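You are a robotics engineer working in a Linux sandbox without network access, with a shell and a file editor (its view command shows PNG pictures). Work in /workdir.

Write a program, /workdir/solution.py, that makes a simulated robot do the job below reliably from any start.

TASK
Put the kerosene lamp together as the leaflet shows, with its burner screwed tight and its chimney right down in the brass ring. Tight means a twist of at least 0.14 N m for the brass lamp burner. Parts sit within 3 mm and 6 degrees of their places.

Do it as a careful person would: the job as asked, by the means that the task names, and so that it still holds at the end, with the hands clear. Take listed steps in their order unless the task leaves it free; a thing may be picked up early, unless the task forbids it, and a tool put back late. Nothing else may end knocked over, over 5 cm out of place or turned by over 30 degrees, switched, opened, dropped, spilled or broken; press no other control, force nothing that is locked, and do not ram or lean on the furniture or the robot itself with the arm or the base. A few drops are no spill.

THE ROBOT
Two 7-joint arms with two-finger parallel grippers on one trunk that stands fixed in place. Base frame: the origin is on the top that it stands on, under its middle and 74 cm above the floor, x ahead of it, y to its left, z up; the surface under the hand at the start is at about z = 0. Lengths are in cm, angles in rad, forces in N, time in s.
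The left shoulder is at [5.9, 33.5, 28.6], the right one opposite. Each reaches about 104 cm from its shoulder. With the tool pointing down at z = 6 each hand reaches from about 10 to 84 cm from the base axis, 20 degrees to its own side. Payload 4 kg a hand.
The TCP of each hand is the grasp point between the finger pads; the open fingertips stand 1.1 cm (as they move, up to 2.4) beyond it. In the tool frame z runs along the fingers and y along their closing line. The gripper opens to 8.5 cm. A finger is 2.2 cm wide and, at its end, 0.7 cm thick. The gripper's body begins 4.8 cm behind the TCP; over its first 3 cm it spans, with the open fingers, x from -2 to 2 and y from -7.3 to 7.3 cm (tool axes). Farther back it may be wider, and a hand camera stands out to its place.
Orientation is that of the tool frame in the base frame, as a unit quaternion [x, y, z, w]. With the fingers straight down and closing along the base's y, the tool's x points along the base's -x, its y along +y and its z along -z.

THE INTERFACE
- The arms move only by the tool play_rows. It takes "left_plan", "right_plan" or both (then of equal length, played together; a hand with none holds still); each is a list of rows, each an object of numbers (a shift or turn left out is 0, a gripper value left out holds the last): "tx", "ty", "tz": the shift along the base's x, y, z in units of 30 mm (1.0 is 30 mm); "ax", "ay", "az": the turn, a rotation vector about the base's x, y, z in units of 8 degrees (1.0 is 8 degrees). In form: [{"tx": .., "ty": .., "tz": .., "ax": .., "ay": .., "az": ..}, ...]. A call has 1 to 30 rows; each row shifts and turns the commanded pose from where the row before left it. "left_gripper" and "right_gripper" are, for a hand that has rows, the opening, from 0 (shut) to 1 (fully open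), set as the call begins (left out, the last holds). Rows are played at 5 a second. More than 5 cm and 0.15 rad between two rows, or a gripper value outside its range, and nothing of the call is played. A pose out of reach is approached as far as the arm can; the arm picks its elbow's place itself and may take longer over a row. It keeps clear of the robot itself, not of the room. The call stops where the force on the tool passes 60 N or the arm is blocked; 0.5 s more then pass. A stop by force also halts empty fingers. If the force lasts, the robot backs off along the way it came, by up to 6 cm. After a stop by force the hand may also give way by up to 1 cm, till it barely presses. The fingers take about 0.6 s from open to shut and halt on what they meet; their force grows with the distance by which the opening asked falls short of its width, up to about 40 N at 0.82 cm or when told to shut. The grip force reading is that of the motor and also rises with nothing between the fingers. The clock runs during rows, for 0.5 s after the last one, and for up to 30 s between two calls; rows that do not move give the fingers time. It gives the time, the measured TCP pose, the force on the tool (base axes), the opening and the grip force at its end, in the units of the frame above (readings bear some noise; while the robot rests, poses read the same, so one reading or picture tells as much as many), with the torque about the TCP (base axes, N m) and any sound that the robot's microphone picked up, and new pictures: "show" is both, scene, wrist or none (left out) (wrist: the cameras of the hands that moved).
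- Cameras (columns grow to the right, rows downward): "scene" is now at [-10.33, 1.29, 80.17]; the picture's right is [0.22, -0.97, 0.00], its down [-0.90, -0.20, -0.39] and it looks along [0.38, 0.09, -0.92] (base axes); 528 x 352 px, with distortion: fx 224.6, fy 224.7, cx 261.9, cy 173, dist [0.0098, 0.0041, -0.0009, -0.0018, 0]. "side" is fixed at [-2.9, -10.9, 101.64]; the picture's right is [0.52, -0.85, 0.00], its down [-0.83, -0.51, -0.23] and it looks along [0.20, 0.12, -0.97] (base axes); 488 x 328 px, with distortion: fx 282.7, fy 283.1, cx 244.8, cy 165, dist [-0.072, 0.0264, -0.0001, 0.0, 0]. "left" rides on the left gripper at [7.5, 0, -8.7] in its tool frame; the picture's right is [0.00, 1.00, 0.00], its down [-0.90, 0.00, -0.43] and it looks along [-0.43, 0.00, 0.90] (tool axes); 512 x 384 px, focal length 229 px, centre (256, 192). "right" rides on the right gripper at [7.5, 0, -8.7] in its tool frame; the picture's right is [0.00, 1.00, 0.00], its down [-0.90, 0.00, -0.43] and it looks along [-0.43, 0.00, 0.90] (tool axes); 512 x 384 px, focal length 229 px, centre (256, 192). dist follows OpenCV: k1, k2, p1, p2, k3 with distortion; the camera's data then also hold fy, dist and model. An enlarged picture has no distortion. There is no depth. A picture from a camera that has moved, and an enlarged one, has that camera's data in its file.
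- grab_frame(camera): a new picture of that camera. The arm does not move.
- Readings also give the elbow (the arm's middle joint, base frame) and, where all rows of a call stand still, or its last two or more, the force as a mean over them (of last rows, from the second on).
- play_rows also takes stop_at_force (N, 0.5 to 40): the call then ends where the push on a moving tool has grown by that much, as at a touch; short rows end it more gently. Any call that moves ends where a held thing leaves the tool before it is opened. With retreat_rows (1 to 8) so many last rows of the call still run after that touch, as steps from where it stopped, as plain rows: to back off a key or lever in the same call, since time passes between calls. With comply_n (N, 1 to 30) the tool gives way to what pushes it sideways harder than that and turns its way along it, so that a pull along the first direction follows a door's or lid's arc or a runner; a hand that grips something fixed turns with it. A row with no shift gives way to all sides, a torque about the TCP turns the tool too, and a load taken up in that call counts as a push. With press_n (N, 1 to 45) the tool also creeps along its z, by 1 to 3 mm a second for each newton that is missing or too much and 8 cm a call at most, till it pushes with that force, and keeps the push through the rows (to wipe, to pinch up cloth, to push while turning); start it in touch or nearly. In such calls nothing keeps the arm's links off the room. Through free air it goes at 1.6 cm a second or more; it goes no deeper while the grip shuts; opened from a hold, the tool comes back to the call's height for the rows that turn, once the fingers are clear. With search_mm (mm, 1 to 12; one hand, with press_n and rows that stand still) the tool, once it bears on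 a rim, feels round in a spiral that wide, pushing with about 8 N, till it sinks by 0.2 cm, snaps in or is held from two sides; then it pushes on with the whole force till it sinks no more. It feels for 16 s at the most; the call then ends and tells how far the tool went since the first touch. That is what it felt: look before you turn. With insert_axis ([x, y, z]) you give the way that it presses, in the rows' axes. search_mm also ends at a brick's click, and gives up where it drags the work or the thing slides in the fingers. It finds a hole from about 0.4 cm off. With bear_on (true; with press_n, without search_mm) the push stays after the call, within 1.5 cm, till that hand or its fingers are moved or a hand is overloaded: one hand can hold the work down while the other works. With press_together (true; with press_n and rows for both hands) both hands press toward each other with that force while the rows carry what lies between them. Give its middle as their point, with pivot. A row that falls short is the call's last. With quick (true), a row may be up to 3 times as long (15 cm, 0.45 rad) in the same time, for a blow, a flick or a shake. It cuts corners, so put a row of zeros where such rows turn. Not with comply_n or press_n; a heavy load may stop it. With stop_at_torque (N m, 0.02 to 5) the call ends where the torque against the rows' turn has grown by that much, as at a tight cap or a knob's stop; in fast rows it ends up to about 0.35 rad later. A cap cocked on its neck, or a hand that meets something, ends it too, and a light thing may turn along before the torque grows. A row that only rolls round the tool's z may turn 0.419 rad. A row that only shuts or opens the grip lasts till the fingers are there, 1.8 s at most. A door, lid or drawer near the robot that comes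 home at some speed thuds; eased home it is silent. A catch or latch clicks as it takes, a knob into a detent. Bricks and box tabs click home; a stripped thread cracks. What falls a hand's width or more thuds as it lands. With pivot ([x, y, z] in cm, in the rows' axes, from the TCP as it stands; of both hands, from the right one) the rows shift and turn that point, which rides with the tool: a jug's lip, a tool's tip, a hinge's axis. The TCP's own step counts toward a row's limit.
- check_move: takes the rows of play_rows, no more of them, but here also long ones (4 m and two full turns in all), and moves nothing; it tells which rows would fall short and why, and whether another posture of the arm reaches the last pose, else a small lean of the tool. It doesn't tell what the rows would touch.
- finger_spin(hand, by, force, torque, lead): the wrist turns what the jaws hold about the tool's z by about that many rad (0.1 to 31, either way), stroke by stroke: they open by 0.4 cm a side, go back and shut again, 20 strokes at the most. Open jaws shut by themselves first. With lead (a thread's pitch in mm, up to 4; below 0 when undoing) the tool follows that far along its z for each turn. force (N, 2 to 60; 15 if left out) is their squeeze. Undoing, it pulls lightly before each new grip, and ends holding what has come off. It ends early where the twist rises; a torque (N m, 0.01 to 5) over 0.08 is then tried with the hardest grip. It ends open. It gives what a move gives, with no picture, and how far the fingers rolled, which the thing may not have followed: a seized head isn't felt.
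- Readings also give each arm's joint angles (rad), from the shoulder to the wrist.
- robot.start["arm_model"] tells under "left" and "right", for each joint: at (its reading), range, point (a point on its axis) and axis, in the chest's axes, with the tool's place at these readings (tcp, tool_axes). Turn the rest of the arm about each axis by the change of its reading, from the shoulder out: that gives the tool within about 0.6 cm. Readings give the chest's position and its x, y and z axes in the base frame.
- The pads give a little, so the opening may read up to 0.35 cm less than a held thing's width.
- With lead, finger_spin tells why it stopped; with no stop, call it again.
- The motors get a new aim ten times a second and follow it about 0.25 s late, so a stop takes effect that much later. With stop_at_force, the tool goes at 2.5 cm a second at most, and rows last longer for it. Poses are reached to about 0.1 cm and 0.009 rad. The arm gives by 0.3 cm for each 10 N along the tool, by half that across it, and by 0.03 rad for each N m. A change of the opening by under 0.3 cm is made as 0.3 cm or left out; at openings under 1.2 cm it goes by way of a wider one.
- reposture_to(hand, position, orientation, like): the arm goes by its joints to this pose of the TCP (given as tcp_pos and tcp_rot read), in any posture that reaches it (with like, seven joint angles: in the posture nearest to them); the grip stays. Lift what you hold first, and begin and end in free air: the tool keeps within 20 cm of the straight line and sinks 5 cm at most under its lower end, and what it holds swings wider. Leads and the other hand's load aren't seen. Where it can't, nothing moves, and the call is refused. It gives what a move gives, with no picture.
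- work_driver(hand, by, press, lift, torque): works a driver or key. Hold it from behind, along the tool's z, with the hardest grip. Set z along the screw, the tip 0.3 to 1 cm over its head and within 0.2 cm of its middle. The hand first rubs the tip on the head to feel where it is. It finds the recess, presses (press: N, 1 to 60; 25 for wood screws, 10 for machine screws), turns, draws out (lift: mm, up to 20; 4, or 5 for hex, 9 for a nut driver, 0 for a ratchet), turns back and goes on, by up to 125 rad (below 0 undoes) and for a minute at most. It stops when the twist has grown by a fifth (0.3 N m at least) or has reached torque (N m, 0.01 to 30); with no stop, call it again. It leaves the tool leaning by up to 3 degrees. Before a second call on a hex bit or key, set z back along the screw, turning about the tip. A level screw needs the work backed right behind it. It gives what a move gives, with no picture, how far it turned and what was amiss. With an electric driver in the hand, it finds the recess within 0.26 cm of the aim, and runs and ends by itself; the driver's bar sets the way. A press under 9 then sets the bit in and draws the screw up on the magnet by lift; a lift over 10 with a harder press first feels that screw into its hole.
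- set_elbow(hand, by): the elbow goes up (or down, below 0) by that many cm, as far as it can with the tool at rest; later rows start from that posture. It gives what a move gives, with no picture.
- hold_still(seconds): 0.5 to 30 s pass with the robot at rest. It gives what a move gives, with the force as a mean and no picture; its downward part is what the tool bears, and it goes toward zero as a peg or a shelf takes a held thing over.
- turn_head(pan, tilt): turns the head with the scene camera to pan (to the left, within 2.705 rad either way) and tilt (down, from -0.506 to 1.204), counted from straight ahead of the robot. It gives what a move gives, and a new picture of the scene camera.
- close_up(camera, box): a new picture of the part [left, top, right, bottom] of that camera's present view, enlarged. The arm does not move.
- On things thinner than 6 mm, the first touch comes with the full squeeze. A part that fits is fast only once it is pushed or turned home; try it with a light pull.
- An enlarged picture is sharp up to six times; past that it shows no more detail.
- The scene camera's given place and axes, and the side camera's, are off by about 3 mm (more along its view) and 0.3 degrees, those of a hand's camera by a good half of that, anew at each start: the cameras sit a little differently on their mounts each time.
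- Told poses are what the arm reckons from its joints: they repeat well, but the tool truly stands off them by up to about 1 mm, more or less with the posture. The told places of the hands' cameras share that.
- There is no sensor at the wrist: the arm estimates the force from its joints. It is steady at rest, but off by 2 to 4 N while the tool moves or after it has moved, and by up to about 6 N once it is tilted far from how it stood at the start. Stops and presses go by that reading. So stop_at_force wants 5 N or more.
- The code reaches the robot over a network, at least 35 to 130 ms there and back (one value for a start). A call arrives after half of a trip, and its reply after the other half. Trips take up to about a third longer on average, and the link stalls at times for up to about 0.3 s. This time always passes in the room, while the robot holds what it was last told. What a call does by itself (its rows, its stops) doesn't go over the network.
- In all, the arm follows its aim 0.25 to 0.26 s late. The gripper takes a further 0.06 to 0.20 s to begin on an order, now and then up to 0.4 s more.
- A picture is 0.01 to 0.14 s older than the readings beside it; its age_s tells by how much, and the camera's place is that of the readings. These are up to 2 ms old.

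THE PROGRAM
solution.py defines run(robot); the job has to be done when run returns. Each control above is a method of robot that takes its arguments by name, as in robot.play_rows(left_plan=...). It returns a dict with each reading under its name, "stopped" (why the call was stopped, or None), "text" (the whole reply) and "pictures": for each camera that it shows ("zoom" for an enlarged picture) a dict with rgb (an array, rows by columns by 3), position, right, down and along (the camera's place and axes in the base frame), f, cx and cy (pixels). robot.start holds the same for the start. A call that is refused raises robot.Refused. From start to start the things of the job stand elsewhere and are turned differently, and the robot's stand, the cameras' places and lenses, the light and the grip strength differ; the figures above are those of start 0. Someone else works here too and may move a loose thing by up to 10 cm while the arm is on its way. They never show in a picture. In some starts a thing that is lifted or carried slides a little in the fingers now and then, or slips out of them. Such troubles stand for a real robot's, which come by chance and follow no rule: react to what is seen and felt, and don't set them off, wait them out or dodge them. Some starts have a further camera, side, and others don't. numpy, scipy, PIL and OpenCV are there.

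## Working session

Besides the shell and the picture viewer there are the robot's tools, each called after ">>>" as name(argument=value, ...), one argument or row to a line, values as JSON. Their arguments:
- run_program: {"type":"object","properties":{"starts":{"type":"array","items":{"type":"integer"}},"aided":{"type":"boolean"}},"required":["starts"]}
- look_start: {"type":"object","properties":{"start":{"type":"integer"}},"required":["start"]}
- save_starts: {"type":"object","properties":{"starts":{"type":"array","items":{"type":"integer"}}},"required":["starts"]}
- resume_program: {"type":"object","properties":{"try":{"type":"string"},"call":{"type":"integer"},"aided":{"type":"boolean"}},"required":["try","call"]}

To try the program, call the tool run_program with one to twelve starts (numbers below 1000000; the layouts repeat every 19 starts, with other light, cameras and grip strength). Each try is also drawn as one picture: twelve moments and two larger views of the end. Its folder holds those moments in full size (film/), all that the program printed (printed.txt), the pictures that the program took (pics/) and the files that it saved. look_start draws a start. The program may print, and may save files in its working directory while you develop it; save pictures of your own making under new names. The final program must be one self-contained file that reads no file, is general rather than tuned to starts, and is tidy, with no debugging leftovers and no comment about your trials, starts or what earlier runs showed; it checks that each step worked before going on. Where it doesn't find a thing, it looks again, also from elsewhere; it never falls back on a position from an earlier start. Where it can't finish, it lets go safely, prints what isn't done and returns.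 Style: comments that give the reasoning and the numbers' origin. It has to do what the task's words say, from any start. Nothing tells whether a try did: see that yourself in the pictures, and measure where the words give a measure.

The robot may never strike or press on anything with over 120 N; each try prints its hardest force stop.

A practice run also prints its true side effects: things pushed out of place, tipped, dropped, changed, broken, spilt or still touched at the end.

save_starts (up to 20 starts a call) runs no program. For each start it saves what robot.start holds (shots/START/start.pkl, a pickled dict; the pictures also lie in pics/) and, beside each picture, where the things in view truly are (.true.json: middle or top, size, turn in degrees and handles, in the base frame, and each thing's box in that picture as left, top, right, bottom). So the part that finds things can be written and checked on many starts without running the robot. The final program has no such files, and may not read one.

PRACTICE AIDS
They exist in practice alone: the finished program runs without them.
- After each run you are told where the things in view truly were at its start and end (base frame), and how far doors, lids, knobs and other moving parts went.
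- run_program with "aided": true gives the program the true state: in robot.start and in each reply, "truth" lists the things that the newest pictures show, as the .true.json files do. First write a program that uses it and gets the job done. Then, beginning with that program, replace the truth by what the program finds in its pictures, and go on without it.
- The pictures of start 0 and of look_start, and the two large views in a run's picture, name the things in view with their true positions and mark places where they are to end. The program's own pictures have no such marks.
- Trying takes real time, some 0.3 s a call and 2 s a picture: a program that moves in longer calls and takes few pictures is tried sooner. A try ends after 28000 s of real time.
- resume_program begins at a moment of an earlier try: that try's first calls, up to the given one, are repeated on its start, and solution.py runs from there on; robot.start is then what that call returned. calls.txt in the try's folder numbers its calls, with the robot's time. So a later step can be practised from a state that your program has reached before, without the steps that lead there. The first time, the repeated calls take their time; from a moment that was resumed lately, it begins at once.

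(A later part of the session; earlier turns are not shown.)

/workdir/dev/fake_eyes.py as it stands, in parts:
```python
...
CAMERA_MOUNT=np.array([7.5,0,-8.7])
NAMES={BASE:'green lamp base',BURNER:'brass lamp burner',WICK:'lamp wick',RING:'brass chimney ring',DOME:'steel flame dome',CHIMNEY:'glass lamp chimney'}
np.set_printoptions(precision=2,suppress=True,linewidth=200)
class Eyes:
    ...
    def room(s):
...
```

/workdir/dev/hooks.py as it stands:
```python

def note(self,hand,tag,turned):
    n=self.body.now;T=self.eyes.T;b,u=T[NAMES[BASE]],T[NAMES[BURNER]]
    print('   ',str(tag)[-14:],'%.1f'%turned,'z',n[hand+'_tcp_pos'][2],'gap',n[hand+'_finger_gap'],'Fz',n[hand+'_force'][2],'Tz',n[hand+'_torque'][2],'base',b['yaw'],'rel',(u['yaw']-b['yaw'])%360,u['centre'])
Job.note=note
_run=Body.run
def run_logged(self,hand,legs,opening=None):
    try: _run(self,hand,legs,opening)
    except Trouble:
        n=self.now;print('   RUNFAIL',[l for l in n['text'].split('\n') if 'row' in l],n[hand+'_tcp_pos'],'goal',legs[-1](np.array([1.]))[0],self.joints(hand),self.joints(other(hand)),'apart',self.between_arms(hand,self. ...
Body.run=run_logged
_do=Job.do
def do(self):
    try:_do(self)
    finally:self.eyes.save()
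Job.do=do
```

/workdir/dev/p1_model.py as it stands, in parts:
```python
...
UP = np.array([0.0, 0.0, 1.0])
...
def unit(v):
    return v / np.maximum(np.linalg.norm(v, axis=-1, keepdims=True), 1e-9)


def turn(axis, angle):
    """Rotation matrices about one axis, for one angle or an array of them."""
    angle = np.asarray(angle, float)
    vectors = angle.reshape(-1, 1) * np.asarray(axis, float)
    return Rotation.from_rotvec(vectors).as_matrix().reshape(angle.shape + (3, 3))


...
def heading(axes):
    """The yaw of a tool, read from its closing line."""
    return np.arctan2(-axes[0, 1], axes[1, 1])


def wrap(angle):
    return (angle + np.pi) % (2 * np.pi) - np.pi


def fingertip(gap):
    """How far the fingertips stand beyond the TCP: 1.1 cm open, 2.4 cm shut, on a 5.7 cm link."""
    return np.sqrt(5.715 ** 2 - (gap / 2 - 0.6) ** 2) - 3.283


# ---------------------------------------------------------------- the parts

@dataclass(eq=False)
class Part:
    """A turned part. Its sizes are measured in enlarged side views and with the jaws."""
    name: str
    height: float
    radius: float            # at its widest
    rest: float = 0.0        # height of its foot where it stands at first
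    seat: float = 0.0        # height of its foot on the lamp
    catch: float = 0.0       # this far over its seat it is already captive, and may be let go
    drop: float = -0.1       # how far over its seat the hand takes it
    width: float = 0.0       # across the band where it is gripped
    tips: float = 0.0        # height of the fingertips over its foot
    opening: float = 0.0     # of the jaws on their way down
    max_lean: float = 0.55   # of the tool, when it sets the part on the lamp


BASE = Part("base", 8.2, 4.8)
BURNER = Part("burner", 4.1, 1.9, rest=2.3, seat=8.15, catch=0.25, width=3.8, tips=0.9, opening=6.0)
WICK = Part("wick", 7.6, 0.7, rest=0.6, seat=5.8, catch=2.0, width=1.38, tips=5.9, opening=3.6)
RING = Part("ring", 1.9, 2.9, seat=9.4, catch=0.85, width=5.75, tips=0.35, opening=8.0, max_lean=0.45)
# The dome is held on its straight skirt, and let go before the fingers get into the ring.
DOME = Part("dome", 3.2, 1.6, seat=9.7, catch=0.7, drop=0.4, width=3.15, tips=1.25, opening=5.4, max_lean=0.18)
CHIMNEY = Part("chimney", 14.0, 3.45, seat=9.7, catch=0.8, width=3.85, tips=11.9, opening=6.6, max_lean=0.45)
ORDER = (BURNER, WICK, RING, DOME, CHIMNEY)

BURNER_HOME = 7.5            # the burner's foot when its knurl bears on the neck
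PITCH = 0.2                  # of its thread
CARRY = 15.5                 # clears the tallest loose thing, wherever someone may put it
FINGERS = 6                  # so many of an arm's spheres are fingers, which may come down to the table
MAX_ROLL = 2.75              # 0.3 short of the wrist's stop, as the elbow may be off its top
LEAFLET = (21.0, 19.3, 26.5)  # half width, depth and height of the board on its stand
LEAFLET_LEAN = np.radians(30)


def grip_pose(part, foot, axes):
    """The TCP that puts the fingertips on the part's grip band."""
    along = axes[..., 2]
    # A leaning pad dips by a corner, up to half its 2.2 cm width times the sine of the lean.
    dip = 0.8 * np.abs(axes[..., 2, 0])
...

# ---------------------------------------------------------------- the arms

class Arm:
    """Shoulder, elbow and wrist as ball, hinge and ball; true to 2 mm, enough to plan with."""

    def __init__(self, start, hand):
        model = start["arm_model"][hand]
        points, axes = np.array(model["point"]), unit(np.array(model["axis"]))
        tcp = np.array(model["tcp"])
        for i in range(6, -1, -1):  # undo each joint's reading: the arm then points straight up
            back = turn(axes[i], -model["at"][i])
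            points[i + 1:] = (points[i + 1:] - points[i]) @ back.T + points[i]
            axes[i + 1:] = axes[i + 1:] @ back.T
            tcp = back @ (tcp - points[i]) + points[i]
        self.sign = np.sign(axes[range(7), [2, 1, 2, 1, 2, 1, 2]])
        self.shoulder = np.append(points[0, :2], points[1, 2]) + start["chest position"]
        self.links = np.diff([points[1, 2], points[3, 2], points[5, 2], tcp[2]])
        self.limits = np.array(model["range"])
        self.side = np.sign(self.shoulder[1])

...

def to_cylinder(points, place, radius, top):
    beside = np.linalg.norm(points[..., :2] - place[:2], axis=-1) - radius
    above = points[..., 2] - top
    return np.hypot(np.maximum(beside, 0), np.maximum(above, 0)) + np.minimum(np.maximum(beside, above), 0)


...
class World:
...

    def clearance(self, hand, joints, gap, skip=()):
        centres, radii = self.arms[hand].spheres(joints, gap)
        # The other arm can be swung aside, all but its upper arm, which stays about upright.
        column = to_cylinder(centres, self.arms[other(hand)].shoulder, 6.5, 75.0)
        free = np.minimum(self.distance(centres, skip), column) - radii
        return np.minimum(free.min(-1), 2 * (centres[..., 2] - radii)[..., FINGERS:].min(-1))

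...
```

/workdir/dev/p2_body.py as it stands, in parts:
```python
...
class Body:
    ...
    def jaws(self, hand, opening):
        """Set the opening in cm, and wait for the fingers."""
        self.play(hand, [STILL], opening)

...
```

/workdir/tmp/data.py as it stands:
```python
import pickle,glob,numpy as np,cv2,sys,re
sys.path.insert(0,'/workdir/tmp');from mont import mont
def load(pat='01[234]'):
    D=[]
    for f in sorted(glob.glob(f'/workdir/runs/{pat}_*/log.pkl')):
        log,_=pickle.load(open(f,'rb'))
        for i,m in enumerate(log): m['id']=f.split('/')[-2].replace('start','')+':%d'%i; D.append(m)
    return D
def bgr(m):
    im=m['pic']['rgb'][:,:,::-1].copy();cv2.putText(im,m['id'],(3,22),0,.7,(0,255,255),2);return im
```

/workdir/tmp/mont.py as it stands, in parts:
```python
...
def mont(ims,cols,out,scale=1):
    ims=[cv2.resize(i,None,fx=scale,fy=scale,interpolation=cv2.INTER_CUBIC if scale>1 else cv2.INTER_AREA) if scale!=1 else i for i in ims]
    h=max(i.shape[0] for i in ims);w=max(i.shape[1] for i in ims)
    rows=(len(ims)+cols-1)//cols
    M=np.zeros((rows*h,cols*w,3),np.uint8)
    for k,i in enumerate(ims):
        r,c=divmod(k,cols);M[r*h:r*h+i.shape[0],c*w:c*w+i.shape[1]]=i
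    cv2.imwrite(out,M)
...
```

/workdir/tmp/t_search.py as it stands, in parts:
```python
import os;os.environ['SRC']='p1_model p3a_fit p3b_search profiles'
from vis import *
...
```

View /workdir/tmp/a.png

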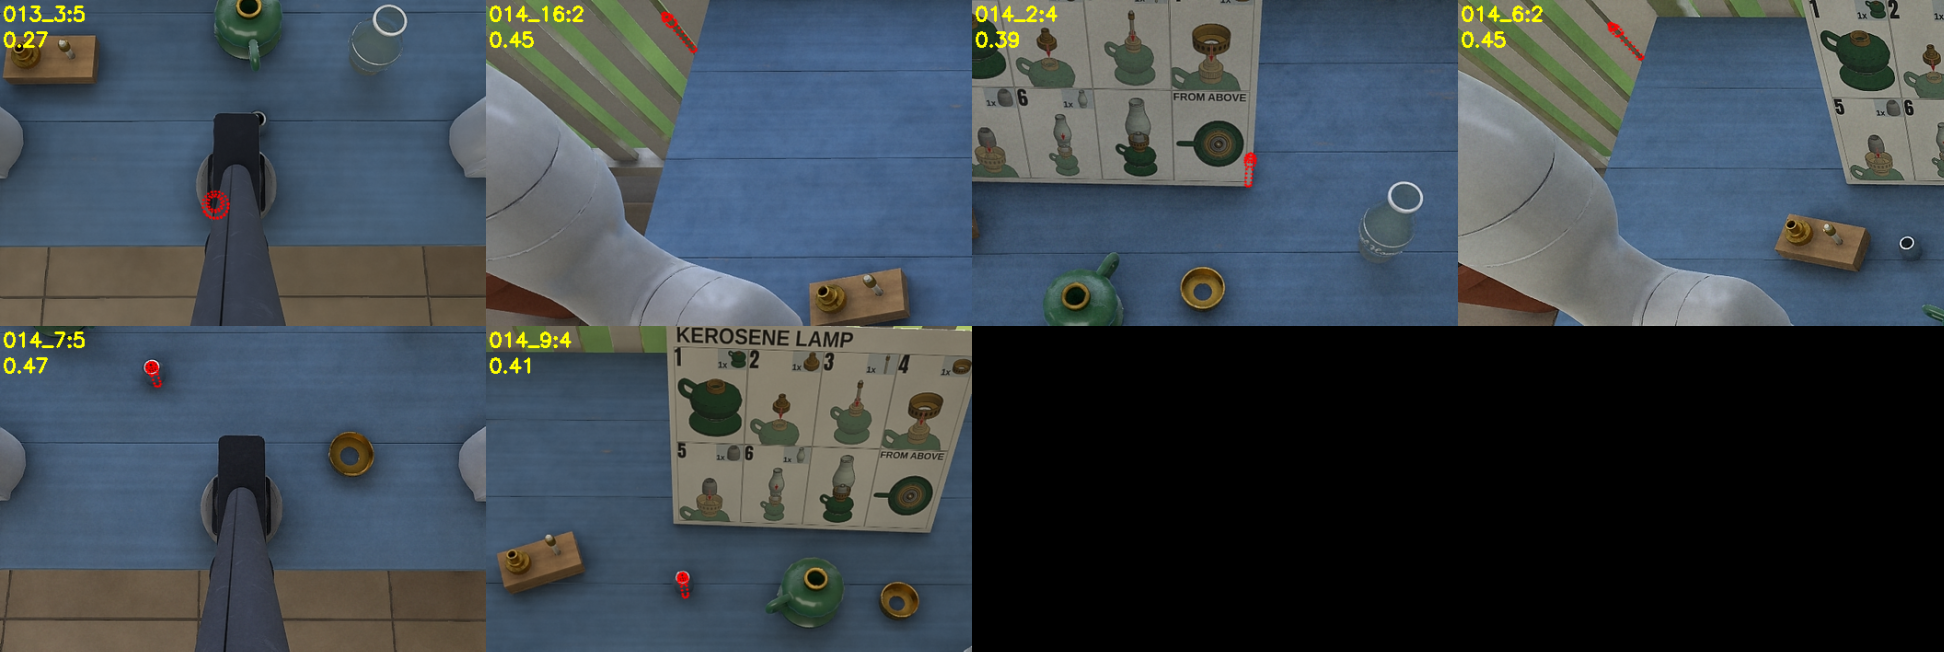

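```bash
cd /workdir; mkdir -p dev/old; cp dev/p*.py dev/fake_eyes.py dev/hooks.py dev/old/; python - <<'E'
s=open('dev/p1_model.py').read()
a=s.index("# ---------------------------------------------------------------- the parts")
b=s.index("# ---------------------------------------------------------------- the arms")
parts='''# ---------------------------------------------------------------- the parts

@dataclass(eq=False)
class Part:
    """A turned part. Its sizes are measured in enlarged pictures and with the jaws."""
    name: str
    profile: list            # corners of its section: radius, height, 1 where an edge shows
    rest: float = 0.0        # height of its foot where it stands at first
    seat: float = 0.0        # height of its foot on the lamp
    catch: float = 0.0       # this far over its seat it is already captive, and may be let go
    floor: float = 7.0       # on the lamp the fingertips have to stay above this
    width: float = 0.0       # that the jaws read when they hold it
    tips: float = 0.0        # height of the fingertips over its foot
    opening: float = 0.0     # of the jaws on their way down
    max_slant: float = 0.55  # of the tool to its axis, when it is set on the lamp

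    def __post_init__(self):
        self.profile = np.array(self.profile, float)
        self.radius, self.height = self.profile[:, :2].max(0)


BASE = Part("base", [
    (0, 0, 0), (4.6, 0, 0), (4.6, 0.5, 0), (2.5, 1.5, 0), (4.8, 4.5, 0), (4.2, 5.9, 0), (1.68, 7.0, 0),
    (1.7, 8.07, 1), (1.6, 8.2, 1), (1.3, 8.2, 1), (1.15, 8.04, 1), (1.12, 7.0, 0), (0, 7.0, 0)])
BURNER = Part("burner", [
    (0.45, 0, 0), (1.08, 0, 0), (1.08, 0.7, 0), (1.86, 0.75, 1), (1.8, 1.9, 1), (1.2, 1.9, 1), (1.2, 2.64, 1),
    (1.05, 2.8, 1), (0.75, 2.8, 1), (0.75, 4.1, 1), (0.59, 4.1, 1), (0.44, 3.9, 1)],
    rest=2.3, seat=8.15, catch=0.25, width=3.75, tips=0.9, opening=6.0)
WICK = Part("wick", [
    (0, 0, 0), (0.4, 0.24, 1), (0.4, 5.8, 0), (0.67, 5.8, 1), (0.67, 6.92, 1), (0.4, 7.0, 1), (0.4, 7.5, 0),
    (0.31, 7.6, 1), (0, 7.6, 0)],
    rest=0.6, seat=5.8, catch=3.5, floor=11.6, width=1.35, tips=5.3, opening=3.6, max_slant=0.9)
RING = Part("ring", [
    (1.28, 0, 1), (2.76, 0, 1), (2.89, 1.9, 1), (2.73, 1.9, 1), (2.55, 1.5, 0), (2.55, 0.3, 0), (1.24, 0.28, 1)],
    seat=9.4, catch=0.85, width=5.7, tips=0.3, opening=8.0, max_slant=0.5)
# The dome is held on its straight skirt, and let go before the fingers get into the ring.
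DOME = Part("dome", [
    (1.25, 0, 1), (1.6, 0, 1), (1.6, 1.5, 1), (1.45, 2.4, 0), (1.05, 3.2, 1), (0.82, 3.2, 1), (1.2, 2.3, 0),
    (1.25, 1.5, 0)],
    seat=9.7, catch=1.9, floor=11.3, width=3.15, tips=0.65, opening=5.4, max_slant=0.2)
CHIMNEY = Part("chimney", [
    (2.5, 0, 0), (2.5, 1.7, 0), (3.42, 4.7, 0), (3.47, 6.0, 0), (3.34, 7.02, 1), (3.23, 7.13, 1), (2.33, 10.0, 0),
    (1.9, 12.0, 0), (1.95, 13.58, 0), (2.0, 13.58, 1), (2.0, 14.0, 1), (1.69, 14.0, 1), (1.5, 0, 0)],
    seat=9.7, catch=0.8, width=3.85, tips=11.7, opening=6.6, max_slant=0.5)
ORDER = (BURNER, WICK, RING, DOME, CHIMNEY)

BURNER_HOME = 7.5            # the burner's foot when its knurl bears on the neck
HOLDER = (6.0, 3.0, 3.0)     # half length, half width and height of the block for burner and wick
HOLES = 6.0                  # between the two holes in it
LEAFLET = (21.0, 19.3, 26.5)  # half width, depth and height of the board on its stand
LEAFLET_LEAN = np.radians(30)
CARRY = 15.5                 # clears the tallest loose thing, wherever someone may put it
BITE = 0.9                   # how far the fingertips reach past the middle of a grip


@dataclass
class Pose:
    """The middle of a part's foot, its axis, and the share of its edges that a picture bore out."""
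    foot: np.ndarray
    axis: np.ndarray
    score: float = 0.0

    def at(self, height):
        return self.foot + self.axis * height

    def top(self, part):
        """Height of the part's highest point."""
        r, z, _ = part.profile.T
        return self.foot[2] + (z * self.axis[2] + r * np.linalg.norm(self.axis[:2])).max()


def lowest_corner(axes):
    """From the middle of a fingertip to its lowest corner; it is 2.2 cm wide, less the rounding."""
    return -0.9 * np.sign(np.round(axes[..., 2:, 0], 2)) * axes[..., 0]


def tip_drop(axes, gap):
    """How far the fingers reach below the TCP."""
    return -(fingertip(gap) * axes[..., 2] + lowest_corner(axes))[..., 2]


def grip_pose(part, pose, axes, floor):
    """The TCP that puts the pads on the part's grip band, drawn back as far as the floor demands."""
    band, along = pose.at(part.tips + BITE), axes[..., 2]
    corner = BITE * along + lowest_corner(axes)
    lack = np.maximum(floor + 0.2 - (band + corner)[..., 2:], 0)
    return band + corner * lack / corner[..., 2:] + along * (BITE - fingertip(part.width))


'''
s=s[:a]+parts+s[b:]
s=s.replace('''# ---------------------------------------------------------------- the arms
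''','''# ---------------------------------------------------------------- the arms

FINGERS = 6                  # so many of an arm's spheres are fingers, which may come down to the table
MAX_ROLL = 2.75              # 0.3 short of the wrist's stop, as the elbow may be off its top

''')
a=s.index("def to_cylinder(")
world='''def outside(*beyond):
    """The distance to a body, from the distances beyond its faces; below 0 inside it."""
    return np.linalg.norm(np.maximum(beyond, 0), axis=0) + np.minimum(np.max(beyond, axis=0), 0)


def seen_from(points, place):
    """The coordinates of points in the frame of a thing with this x, y and heading."""
    return np.moveaxis((points - [place[0], place[1], 0]) @ turn(UP, place[2]), -1, 0)


def to_cylinder(points, place, radius, top):
    return outside(np.linalg.norm(points[..., :2] - place[:2], axis=-1) - radius, points[..., 2] - top)


def to_rod(points, a, b, radius):
    a, line = np.asarray(a, float), np.subtract(b, a)
    share = np.clip((points - a) @ line / (line @ line), 0, 1)
    return np.linalg.norm(points - a - share[..., None] * line, axis=-1) - radius


def to_part(points, part, pose):
    height = (points - pose.foot) @ pose.axis
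    beside = np.linalg.norm(np.cross(points - pose.foot, pose.axis), axis=-1)
    return outside(beside - part.radius, np.abs(height - part.height / 2) - part.height / 2)


def to_holder(points, holder):
    along, across, z = seen_from(points, holder)
    return outside(np.abs(along) - HOLDER[0], np.abs(across) - HOLDER[1], z - HOLDER[2])


def to_leaflet(points, leaflet):
    """Distance to the wedge under the board; leaflet is its lower edge's middle and heading."""
    half, depth, height = LEAFLET
    back, across, z = seen_from(points, leaflet)
    face = z * np.sin(LEAFLET_LEAN) - back * np.cos(LEAFLET_LEAN)
    return outside(np.max([face, z - height, back - depth, -back], axis=0), np.abs(across) - half)


class World:
    """What is known of the table and the things on it."""

    def __init__(self, arms):
        self.arms = arms
        self.table = None        # outline of the top
        self.leaflet = None      # x, y and heading
        self.holder = None       # likewise
        self.pose = {}           # of the base, and of each part that is loose
        self.fitted = {}         # the parts on the lamp, in order, with the heights of their feet

    def stack(self):
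        """The lamp as it now stands: pairs of a part and the height of its foot."""
        return [(BASE, 0.0), *self.fitted.items()]

    def lamp_top(self):
        return max(z + part.height for part, z in self.stack())

    def over_table(self, place):
        """How far a place lies inside the table's edge."""
        return cv2.pointPolygonTest(self.table, (float(place[0]), float(place[1])), True)

    def support(self, part):
        """What a loose part rests on, and the height that the fingertips have to stay above."""
        middle = self.pose[part].at(part.height / 2)
        if middle[2] > BASE.height and np.linalg.norm((middle - self.pose[BASE].foot)[:2]) < BASE.radius:
            return BASE, part.floor
        if middle[2] > HOLDER[2] and self.holder is not None and to_holder(middle * [1, 1, 0], self.holder) < 0:
            return HOLDER, HOLDER[2]
        return None, 0.0

    def distance(self, points, skip=()):
        """Distance from points to the nearest thing, leaving out those in skip."""
        # The head's stand: a foot with a bracket, and a pole that leans back to the head.
        near = [to_cylinder(points, np.array([-1.0, 0.0]), 6.5, 10.0),
                to_rod(points, (-3, 0, 8), (-12, 0, 72), 3.5), to_rod(points, (-14, 0, 80), (-12, 0, 80), 10.0)]
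        near += [to_cylinder(points, arm.shoulder, 5.8, arm.shoulder[2] + 6) for arm in self.arms.values()]
        near += [to_part(points, part, pose) for part, pose in self.pose.items() if part not in skip]
        if self.leaflet is not None:
            near.append(to_leaflet(points, self.leaflet))
        if self.holder is not None and HOLDER not in skip:
            near.append(to_holder(points, self.holder))
        if BASE in self.pose and BASE not in skip:
            # The handle reaches 8.2 cm from the axis, and may point any way.
            foot = self.pose[BASE].foot
            near.append(to_cylinder(points, foot, 8.2, 6.6))
            near += [to_cylinder(points, foot, part.radius, z + part.height) for part, z in self.fitted.items()]
        return np.min(near, axis=0)

'''
c=s.index("    def clearance(")
s=s[:a]+world+s[c:]
s=s.replace('''def wrap(angle):''','''def slant(axes, axis=UP):
    """The lean that the tool has when this axis of a part is upright."""
    return np.arctan2(-axes[..., 0] @ axis, -axes[..., 2] @ axis)


def wrap(angle):''')
open('dev/p1_model.py','w').write(s)
E
cat > dev/p3a_fit.py <<'E'


# ---------------------------------------------------------------- fitting shapes to pictures

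@dataclass
class Camera:
    """A pinhole camera; the rows of axes are the picture's right, down and along."""
    origin: np.ndarray
    axes: np.ndarray
    f: float
    centre: np.ndarray
    size: np.ndarray

    @staticmethod
    def of(picture, shrink=1.0):
        return Camera(np.array(picture["position"], float),
                      np.array([picture["right"], picture["down"], picture["along"]], float), picture["f"] * shrink,
                      np.array([picture["cx"], picture["cy"]]) * shrink - 0.5,
                      np.round(np.array(picture["rgb"].shape[1::-1]) * shrink).astype(int))

    def project(self, points):
        local = (points - self.origin) @ self.axes.T
        return self.centre + self.f * local[..., :2] / np.maximum(local[..., 2:], 0.1)

    def rays(self, pixels):
        flat = (pixels - self.centre) / self.f
        return np.concatenate([flat, np.ones_like(flat[..., :1])], -1) @ self.axes

    def at_height(self, pixels, height):
        rays = self.rays(pixels)
        return self.origin + rays * (height - self.origin[2]) / np.minimum(rays[..., 2:], -0.01)

    def scale(self, point):
        """Pixels to a cm at this point."""
        return self.f / max((point - self.origin) @ self.axes[2], 1.0)

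    def shows(self, pixels):
        return ((pixels >= 2) & (pixels < self.size - 3)).all(-1)


class View(Camera):
    """An enlarged picture, which has no distortion, with its edges."""

    def __init__(self, picture, shrink=1.0):
        super().__init__(**vars(Camera.of(picture, shrink)))
        self.picture = picture
        self.rgb = cv2.resize(picture["rgb"].astype(np.float32), None, fx=shrink, fy=shrink,
                              interpolation=cv2.INTER_AREA)
        # Square roots even out the grain, and give an edge in the shade nearly its full worth.
        smooth = cv2.GaussianBlur(np.sqrt(self.rgb + 4), (0, 0), max(1.2 * shrink, 0.8))
        dx, dy = (cv2.Sobel(smooth, -1, *order, scale=1 / 8) for order in ((1, 0), (0, 1)))
        xx, xy, yy = (dx * dx).sum(2), (dx * dy).sum(2), (dy * dy).sum(2)
        self.tensor = np.dstack([xx, xy, yy])
        # For each of 8 directions, how surely an edge runs through each pixel, from 0 to 1.
        # An edge counts as it stands out from the grain and from the clutter round it.
        whole = np.sqrt(xx + yy) + 1e-6
        worth = np.minimum(whole / (cv2.GaussianBlur(whole, (0, 0), 2.5) + 2 * np.median(whole) + 0.02), 1)
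        self.edges = [worth * ((xx * np.cos(a) ** 2 + xy * np.sin(2 * a) + yy * np.sin(a) ** 2) / whole ** 2) ** 3
                      for a in np.arange(8, dtype=np.float32) * np.pi / 8]

    def coarse(self, point):
        """The same picture at 10 pixels to a cm, where a rough guess at a pose still fits."""
        return View(self.picture, min(10 / self.scale(point), 1.0))

    def trace(self, points, tangents):
        """The pixels of points on edges, and the unit normals of those edges in the picture."""
        pixels = self.project(points)
        along = unit(self.project(points + 0.01 * tangents) - pixels)
        return pixels, along[:, ::-1] * [1, -1]

    def nearest_edges(self, pixels, normals, reach):
        """How far along each normal the best edge lies, in pixels, and how sure it is, from 0 to 1."""
        steps = np.arange(-np.ceil(reach) - 1, np.ceil(reach) + 2)
        lines = (pixels[:, None] + steps[:, None] * normals[:, None]).astype(np.float32)
        xx, xy, yy = np.moveaxis(cv2.remap(self.tensor, lines, None, cv2.INTER_LINEAR), -1, 0)
        x, y = normals[:, :1], normals[:, 1:]
        across, whole = np.sqrt(np.maximum(xx * x * x + 2 * xy * x * y + yy * y * y, 0)), np.sqrt(xx + yy) + 1e-6
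        before, at, after = across[:, :-2], across[:, 1:-1], across[:, 2:]
        # The grain has gradients of about 0.05; an edge has to be a peak, and run the right way.
        sure = at ** 2 / (at ** 2 + 0.12 ** 2) * (at / whole[:, 1:-1]) ** 6 * ((at >= before) & (at > after))
        pick = np.arange(len(pixels)), (sure * np.exp(-(steps[1:-1] / reach) ** 2)).argmax(1)
        between = 0.5 * (before - after)[pick] / np.minimum((before - 2 * at + after)[pick], -1e-6)
        return steps[1:-1][pick[1]] + np.clip(between, -0.5, 0.5), sure[pick] * self.shows(pixels)


class Shape:
    """One part, or several on one axis, as the circles and outlines that a camera can see of it."""
    CELL = 0.02

    def __init__(self, stack):
        """stack holds pairs of a part and the height of its foot."""
        self.circles, self.walls = [], []
        solid = np.zeros((int(max(z + part.height for part, z in stack) / self.CELL) + 12, 260), np.uint8)
        for number, (part, z) in enumerate(stack):
            corners, shown = part.profile[:, :2] + [0, z], part.profile[:, 2] > 0
            self.circles += [(*corner, number) for corner in corners[shown]]
            self.walls += [(corners[i], corners[i + 1], number) for i in np.nonzero(shown[:-1] | shown[1:])[0]
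                           if corners[i + 1, 1] > corners[i, 1] + 0.25]
            cv2.fillPoly(solid, [np.round((corners + [0, 0.1]) / self.CELL).astype(np.int32)], 1)
        self.solid = cv2.erode(solid, np.ones((5, 5)))  # so that an edge doesn't hide itself
        self.last = len(stack) - 1
        self.radius = max(circle[0] for circle in self.circles)
        self.middle = np.mean([z for _, z, number in self.circles if number >= self.last - 1])

    def edges(self, eye, pose, spacing):
        """Points on the edges that are in sight of eye, their tangents, and which are the top part's."""
        height = (eye - pose.foot) @ pose.axis
        out = eye - pose.at(height) + 1e-4 * np.cross(pose.axis, [0.6, 0.8, 0.1])
        frame, away = np.array([unit(out), np.cross(pose.axis, unit(out)), pose.axis]), np.linalg.norm(out)
        rows = []  # radius, angle and height; the tangent outward, round and up; the part's number
        for r, z, number in self.circles:
            count = int(2 * np.pi * r / spacing) + 4
            rows += [(r, (i + 0.5) * 2 * np.pi / count, z, 0, 1, 0, number) for i in range(count)]
        for (r, z), high, number in self.walls:
            dr, dz = high - (r, z)
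            cosine = (r + dr / dz * (height - z)) / away  # where the line of sight grazes the wall
            if abs(cosine) < 0.98:
                count = int(np.hypot(dr, dz) * away / np.hypot(away, height - z) / spacing) + 1
                rows += [(r + s * dr, side * np.arccos(cosine), z + s * dz, dr, 0, dz, number)
                         for s in np.arange(0.5, count) / count for side in (-1, 1)]
        r, angle, z, dr, around, dz, numbers = np.array(rows).T
        cos, sin = np.cos(angle), np.sin(angle)
        points, tangents = np.c_[r * cos, r * sin, z], np.c_[dr * cos - around * sin, dr * sin + around * cos, dz]
        path = points[:, None] + unit([away, 0, height] - points)[:, None] * np.geomspace(0.05, 9, 36)[:, None]
        column = np.minimum(np.hypot(path[..., 0], path[..., 1]) / self.CELL, 259).astype(int)
        row = np.clip((path[..., 2] + 0.1) / self.CELL, 0, len(self.solid) - 1).astype(int)
        seen = ~self.solid[row, column].any(1)
        return pose.foot + points[seen] @ frame, unit(tangents[seen]) @ frame, numbers[seen] == self.last


def slide(view, shape, guess, reach):
    """Slide the shape's edges over the picture, by up to reach cm; the best pose at the same height."""
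    scale = view.scale(guess.at(shape.middle))
    points, tangents, _ = shape.edges(view.origin, guess, 4 / scale)
    pixels, normals = view.trace(points, tangents)
    span = int(reach * scale) + 1
    votes = np.zeros((2 * span + 1, 2 * span + 1), np.float32)
    directions = np.round(np.arctan2(normals[:, 1], normals[:, 0]) * 8 / np.pi).astype(int) % 8
    for (u, v), direction in zip((np.round(pixels).astype(int) - span).tolist(), directions):
        window = view.edges[direction][max(v, 0):max(v + 2 * span + 1, 0), max(u, 0):max(u + 2 * span + 1, 0)]
        votes[max(-v, 0):, max(-u, 0):][:window.shape[0], :window.shape[1]] += window
    _, best, _, shift = cv2.minMaxLoc(votes)
    middle = points.mean(0)
    moved = view.at_height(view.project(middle) + shift - span, middle[2]) - middle
    return Pose(guess.foot + moved, guess.axis, best / len(points))


def refine(view, shape, pose, rise, tilt):
    """Draw the shape onto the picture's edges; rise and tilt say how far it may be off in those."""
    scale = view.scale(pose.at(shape.middle))
    slack, off = np.array([9, 9, rise, tilt, tilt, tilt]), np.zeros(6)
    for reach in (0.14, 0.11, 0.08, 0.06, 0.05, 0.04, 0.04, 0.04):
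        reach = max(reach * scale, 2.0)
        points, tangents, on_top = shape.edges(view.origin, pose, 5 / scale)
        pixels, normals = view.trace(points, tangents)
        miss, sure = view.nearest_edges(pixels, normals, reach)
        middle = points.mean(0)
        # How each edge moves along its normal with a shift, and with a turn about the middle.
        sway = np.stack([((view.project(points + 0.01 * e) - pixels) * normals).sum(1) * 100 for e in np.eye(3)], 1)
        sway = np.c_[sway, np.cross(points - middle, sway)]
        step = np.zeros(6)
        for _ in range(4):
            # Neighbouring points err together, so all of them count as about 30 of 0.01 cm each.
            weight = sure / (1 + ((miss - sway @ step) / (0.4 * reach)) ** 2) ** 2
            weight *= 30 / len(points) / (0.01 * scale + 0.3) ** 2
            step = np.linalg.solve((sway.T * weight) @ sway + np.diag(slack ** -2.0),
                                   (sway.T * weight) @ miss - off / slack ** 2)
        turning = Rotation.from_rotvec(step[3:]).as_matrix()
        pose, off = Pose(middle + turning @ (pose.foot - middle) + step[:3], turning @ pose.axis), off + step
    borne = sure / (1 + ((miss - sway @ step) / (0.6 * reach)) ** 4)
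    # The rest of a stack must not make up for a top part that is missing.
    pose.score = min(borne.mean(), borne[on_top].sum() / max(on_top.sum(), 1))
    return pose


def best_first(poses):
    return sorted(poses, key=lambda pose: -pose.score)


def fit(view, shape, guess, reach, rise, tilt):
    """The best pose within reach cm of the guess, across the line of sight."""
    sight = guess.at(shape.middle) - view.origin
    # A thin rim has two edges, and a shape of slightly the wrong size settles on the wrong one.
    # So start from several depths, each 0.07 cm larger in radius than the next.
    step = sight * 0.07 / shape.radius
    count = int(1.5 * rise / np.linalg.norm(step) + 0.5)
    starts = [slide(view, shape, Pose(guess.foot + step * i, guess.axis), reach) for i in range(-count, count + 1)]
    return best_first(refine(view, shape, start, rise, tilt) for start in best_first(starts)[:3])[0]


def identify(view, shape, guesses, reach, rise):
    """Of several ways that a shape may lie, the one that fits best."""
    coarse = view.coarse(guesses[0].at(shape.middle))
    rough = best_first(slide(coarse, shape, guess, reach) for guess in guesses)[:8]
    rough = best_first(refine(coarse, shape, pose, rise, 0.15) for pose in rough)[:5]
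    return best_first(fit(view, shape, pose, 0.3, rise, 0.1) for pose in rough)[0]


def search(view, shape, lie, room):
    """Likely poses anywhere in a picture, for a shape that lies like lie, where room(place) > 0."""
    found, height = [], lie.at(shape.middle)[2]
    # The shape looks much the same over 8 degrees of view, so slide it within cells of that size.
    cell = 0.14 * view.f
    columns, rows = (np.linspace(0, n, 2 * int(n / cell + 1) + 1)[1::2] for n in view.size)
    for pixel in ((u, v) for u in columns for v in rows):
        place = view.at_height(np.array(pixel), height)
        reach = 0.55 * cell / view.scale(place)
        if reach < 12 and room(place) > -1.5 * reach:
            found.append(slide(view, shape, Pose(place - lie.axis * shape.middle, lie.axis), reach))
    return [pose for pose in found if room(pose.at(shape.middle)) > 0]
E
```

```text
(no output)
```

```bash
cd /workdir; cat > tmp/vis.py <<'E'
import sys;sys.path.insert(0,'/workdir/tmp')
from data import *
import os,time
for f in os.environ.get('SRC','p1_model p3a_fit').split(): exec(open(f'/workdir/dev/{f}.py').read())
np.set_printoptions(precision=3,suppress=True,linewidth=200)
NAMES={BASE:'green lamp base',BURNER:'brass lamp burner',WICK:'lamp wick',RING:'brass chimney ring',DOME:'steel flame dome',CHIMNEY:'glass lamp chimney'}
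PN={p.name:p for p in NAMES}
def tfoot(m,part):
    t=m['truth'][NAMES[part]];c=np.array(t['centre'],float)
    if part is BASE: c[:2]+=1.7*np.array([np.cos(np.radians(t['yaw'])),np.sin(np.radians(t['yaw']))])
    c[2]-=part.height/2
    if part is RING:c[2]-=.03
    return c
def draw(m,view,shape,s,col=(0,0,255),im=None):
    im=bgr(m) if im is None else im
    p,t,n=shape.edges(view.origin,s,5/view.scale(s.at(shape.middle)))
    for u in view.project(p): cv2.circle(im,tuple(np.round(u*8).astype(int).tolist()),6,col,-1,cv2.LINE_AA,3)
    cv2.putText(im,'%.2f'%s.score,(3,50),0,.7,(0,255,255),2)
    return im
E
cat > tmp/v1.py <<'E'
from vis import *
D=load('01[34]')
sh=Shape([(DOME,0)]);ims=[]
for m in D:
    if m['kind']=='standing' and m['part']=='dome':
        t=m['truth'][NAMES[DOME]]
        if t['tilt']>90 and len(ims)<9:
            v=View(m['pic']);s=fit(v,sh,Pose(np.array(t['centre'])+UP*1.6,-UP),1.3,.3,.02)
            s2=fit(v,sh,Pose(np.array(t['centre'])-UP*1.6,UP),2,.3,.02);print(m['id'],s,s2.score);ims.append(draw(m,v,sh,s))
        elif t['tilt']<5 and len(ims)<6:
            v=View(m['pic']);s=fit(v,sh,Pose(tfoot(m,DOME),UP),1.3,.3,.02);ims.append(draw(m,v,sh,s))
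mont([cv2.convertScaleAbs(i,alpha=1.8) for i in ims],3,'a.png',1.2)
E
cd tmp; python v1.py
```

```text
014_2:42 Pose(foot=array([42.005, 52.544,  3.448]), axis=array([ 0.004, -0.001, -1.   ]), score=np.float64(0.6464739594393103)) 0.2631191176087415
014_2:47 Pose(foot=array([42.103, 52.769,  3.406]), axis=array([ 0.002,  0.004, -1.   ]), score=np.float64(0.7018628292271879)) 0.25404933081543435
014_2:52 Pose(foot=array([41.871, 52.536,  3.418]), axis=array([ 0.001, -0.003, -1.   ]), score=np.float64(0.6372427418454405)) 0.2562619099097537
```

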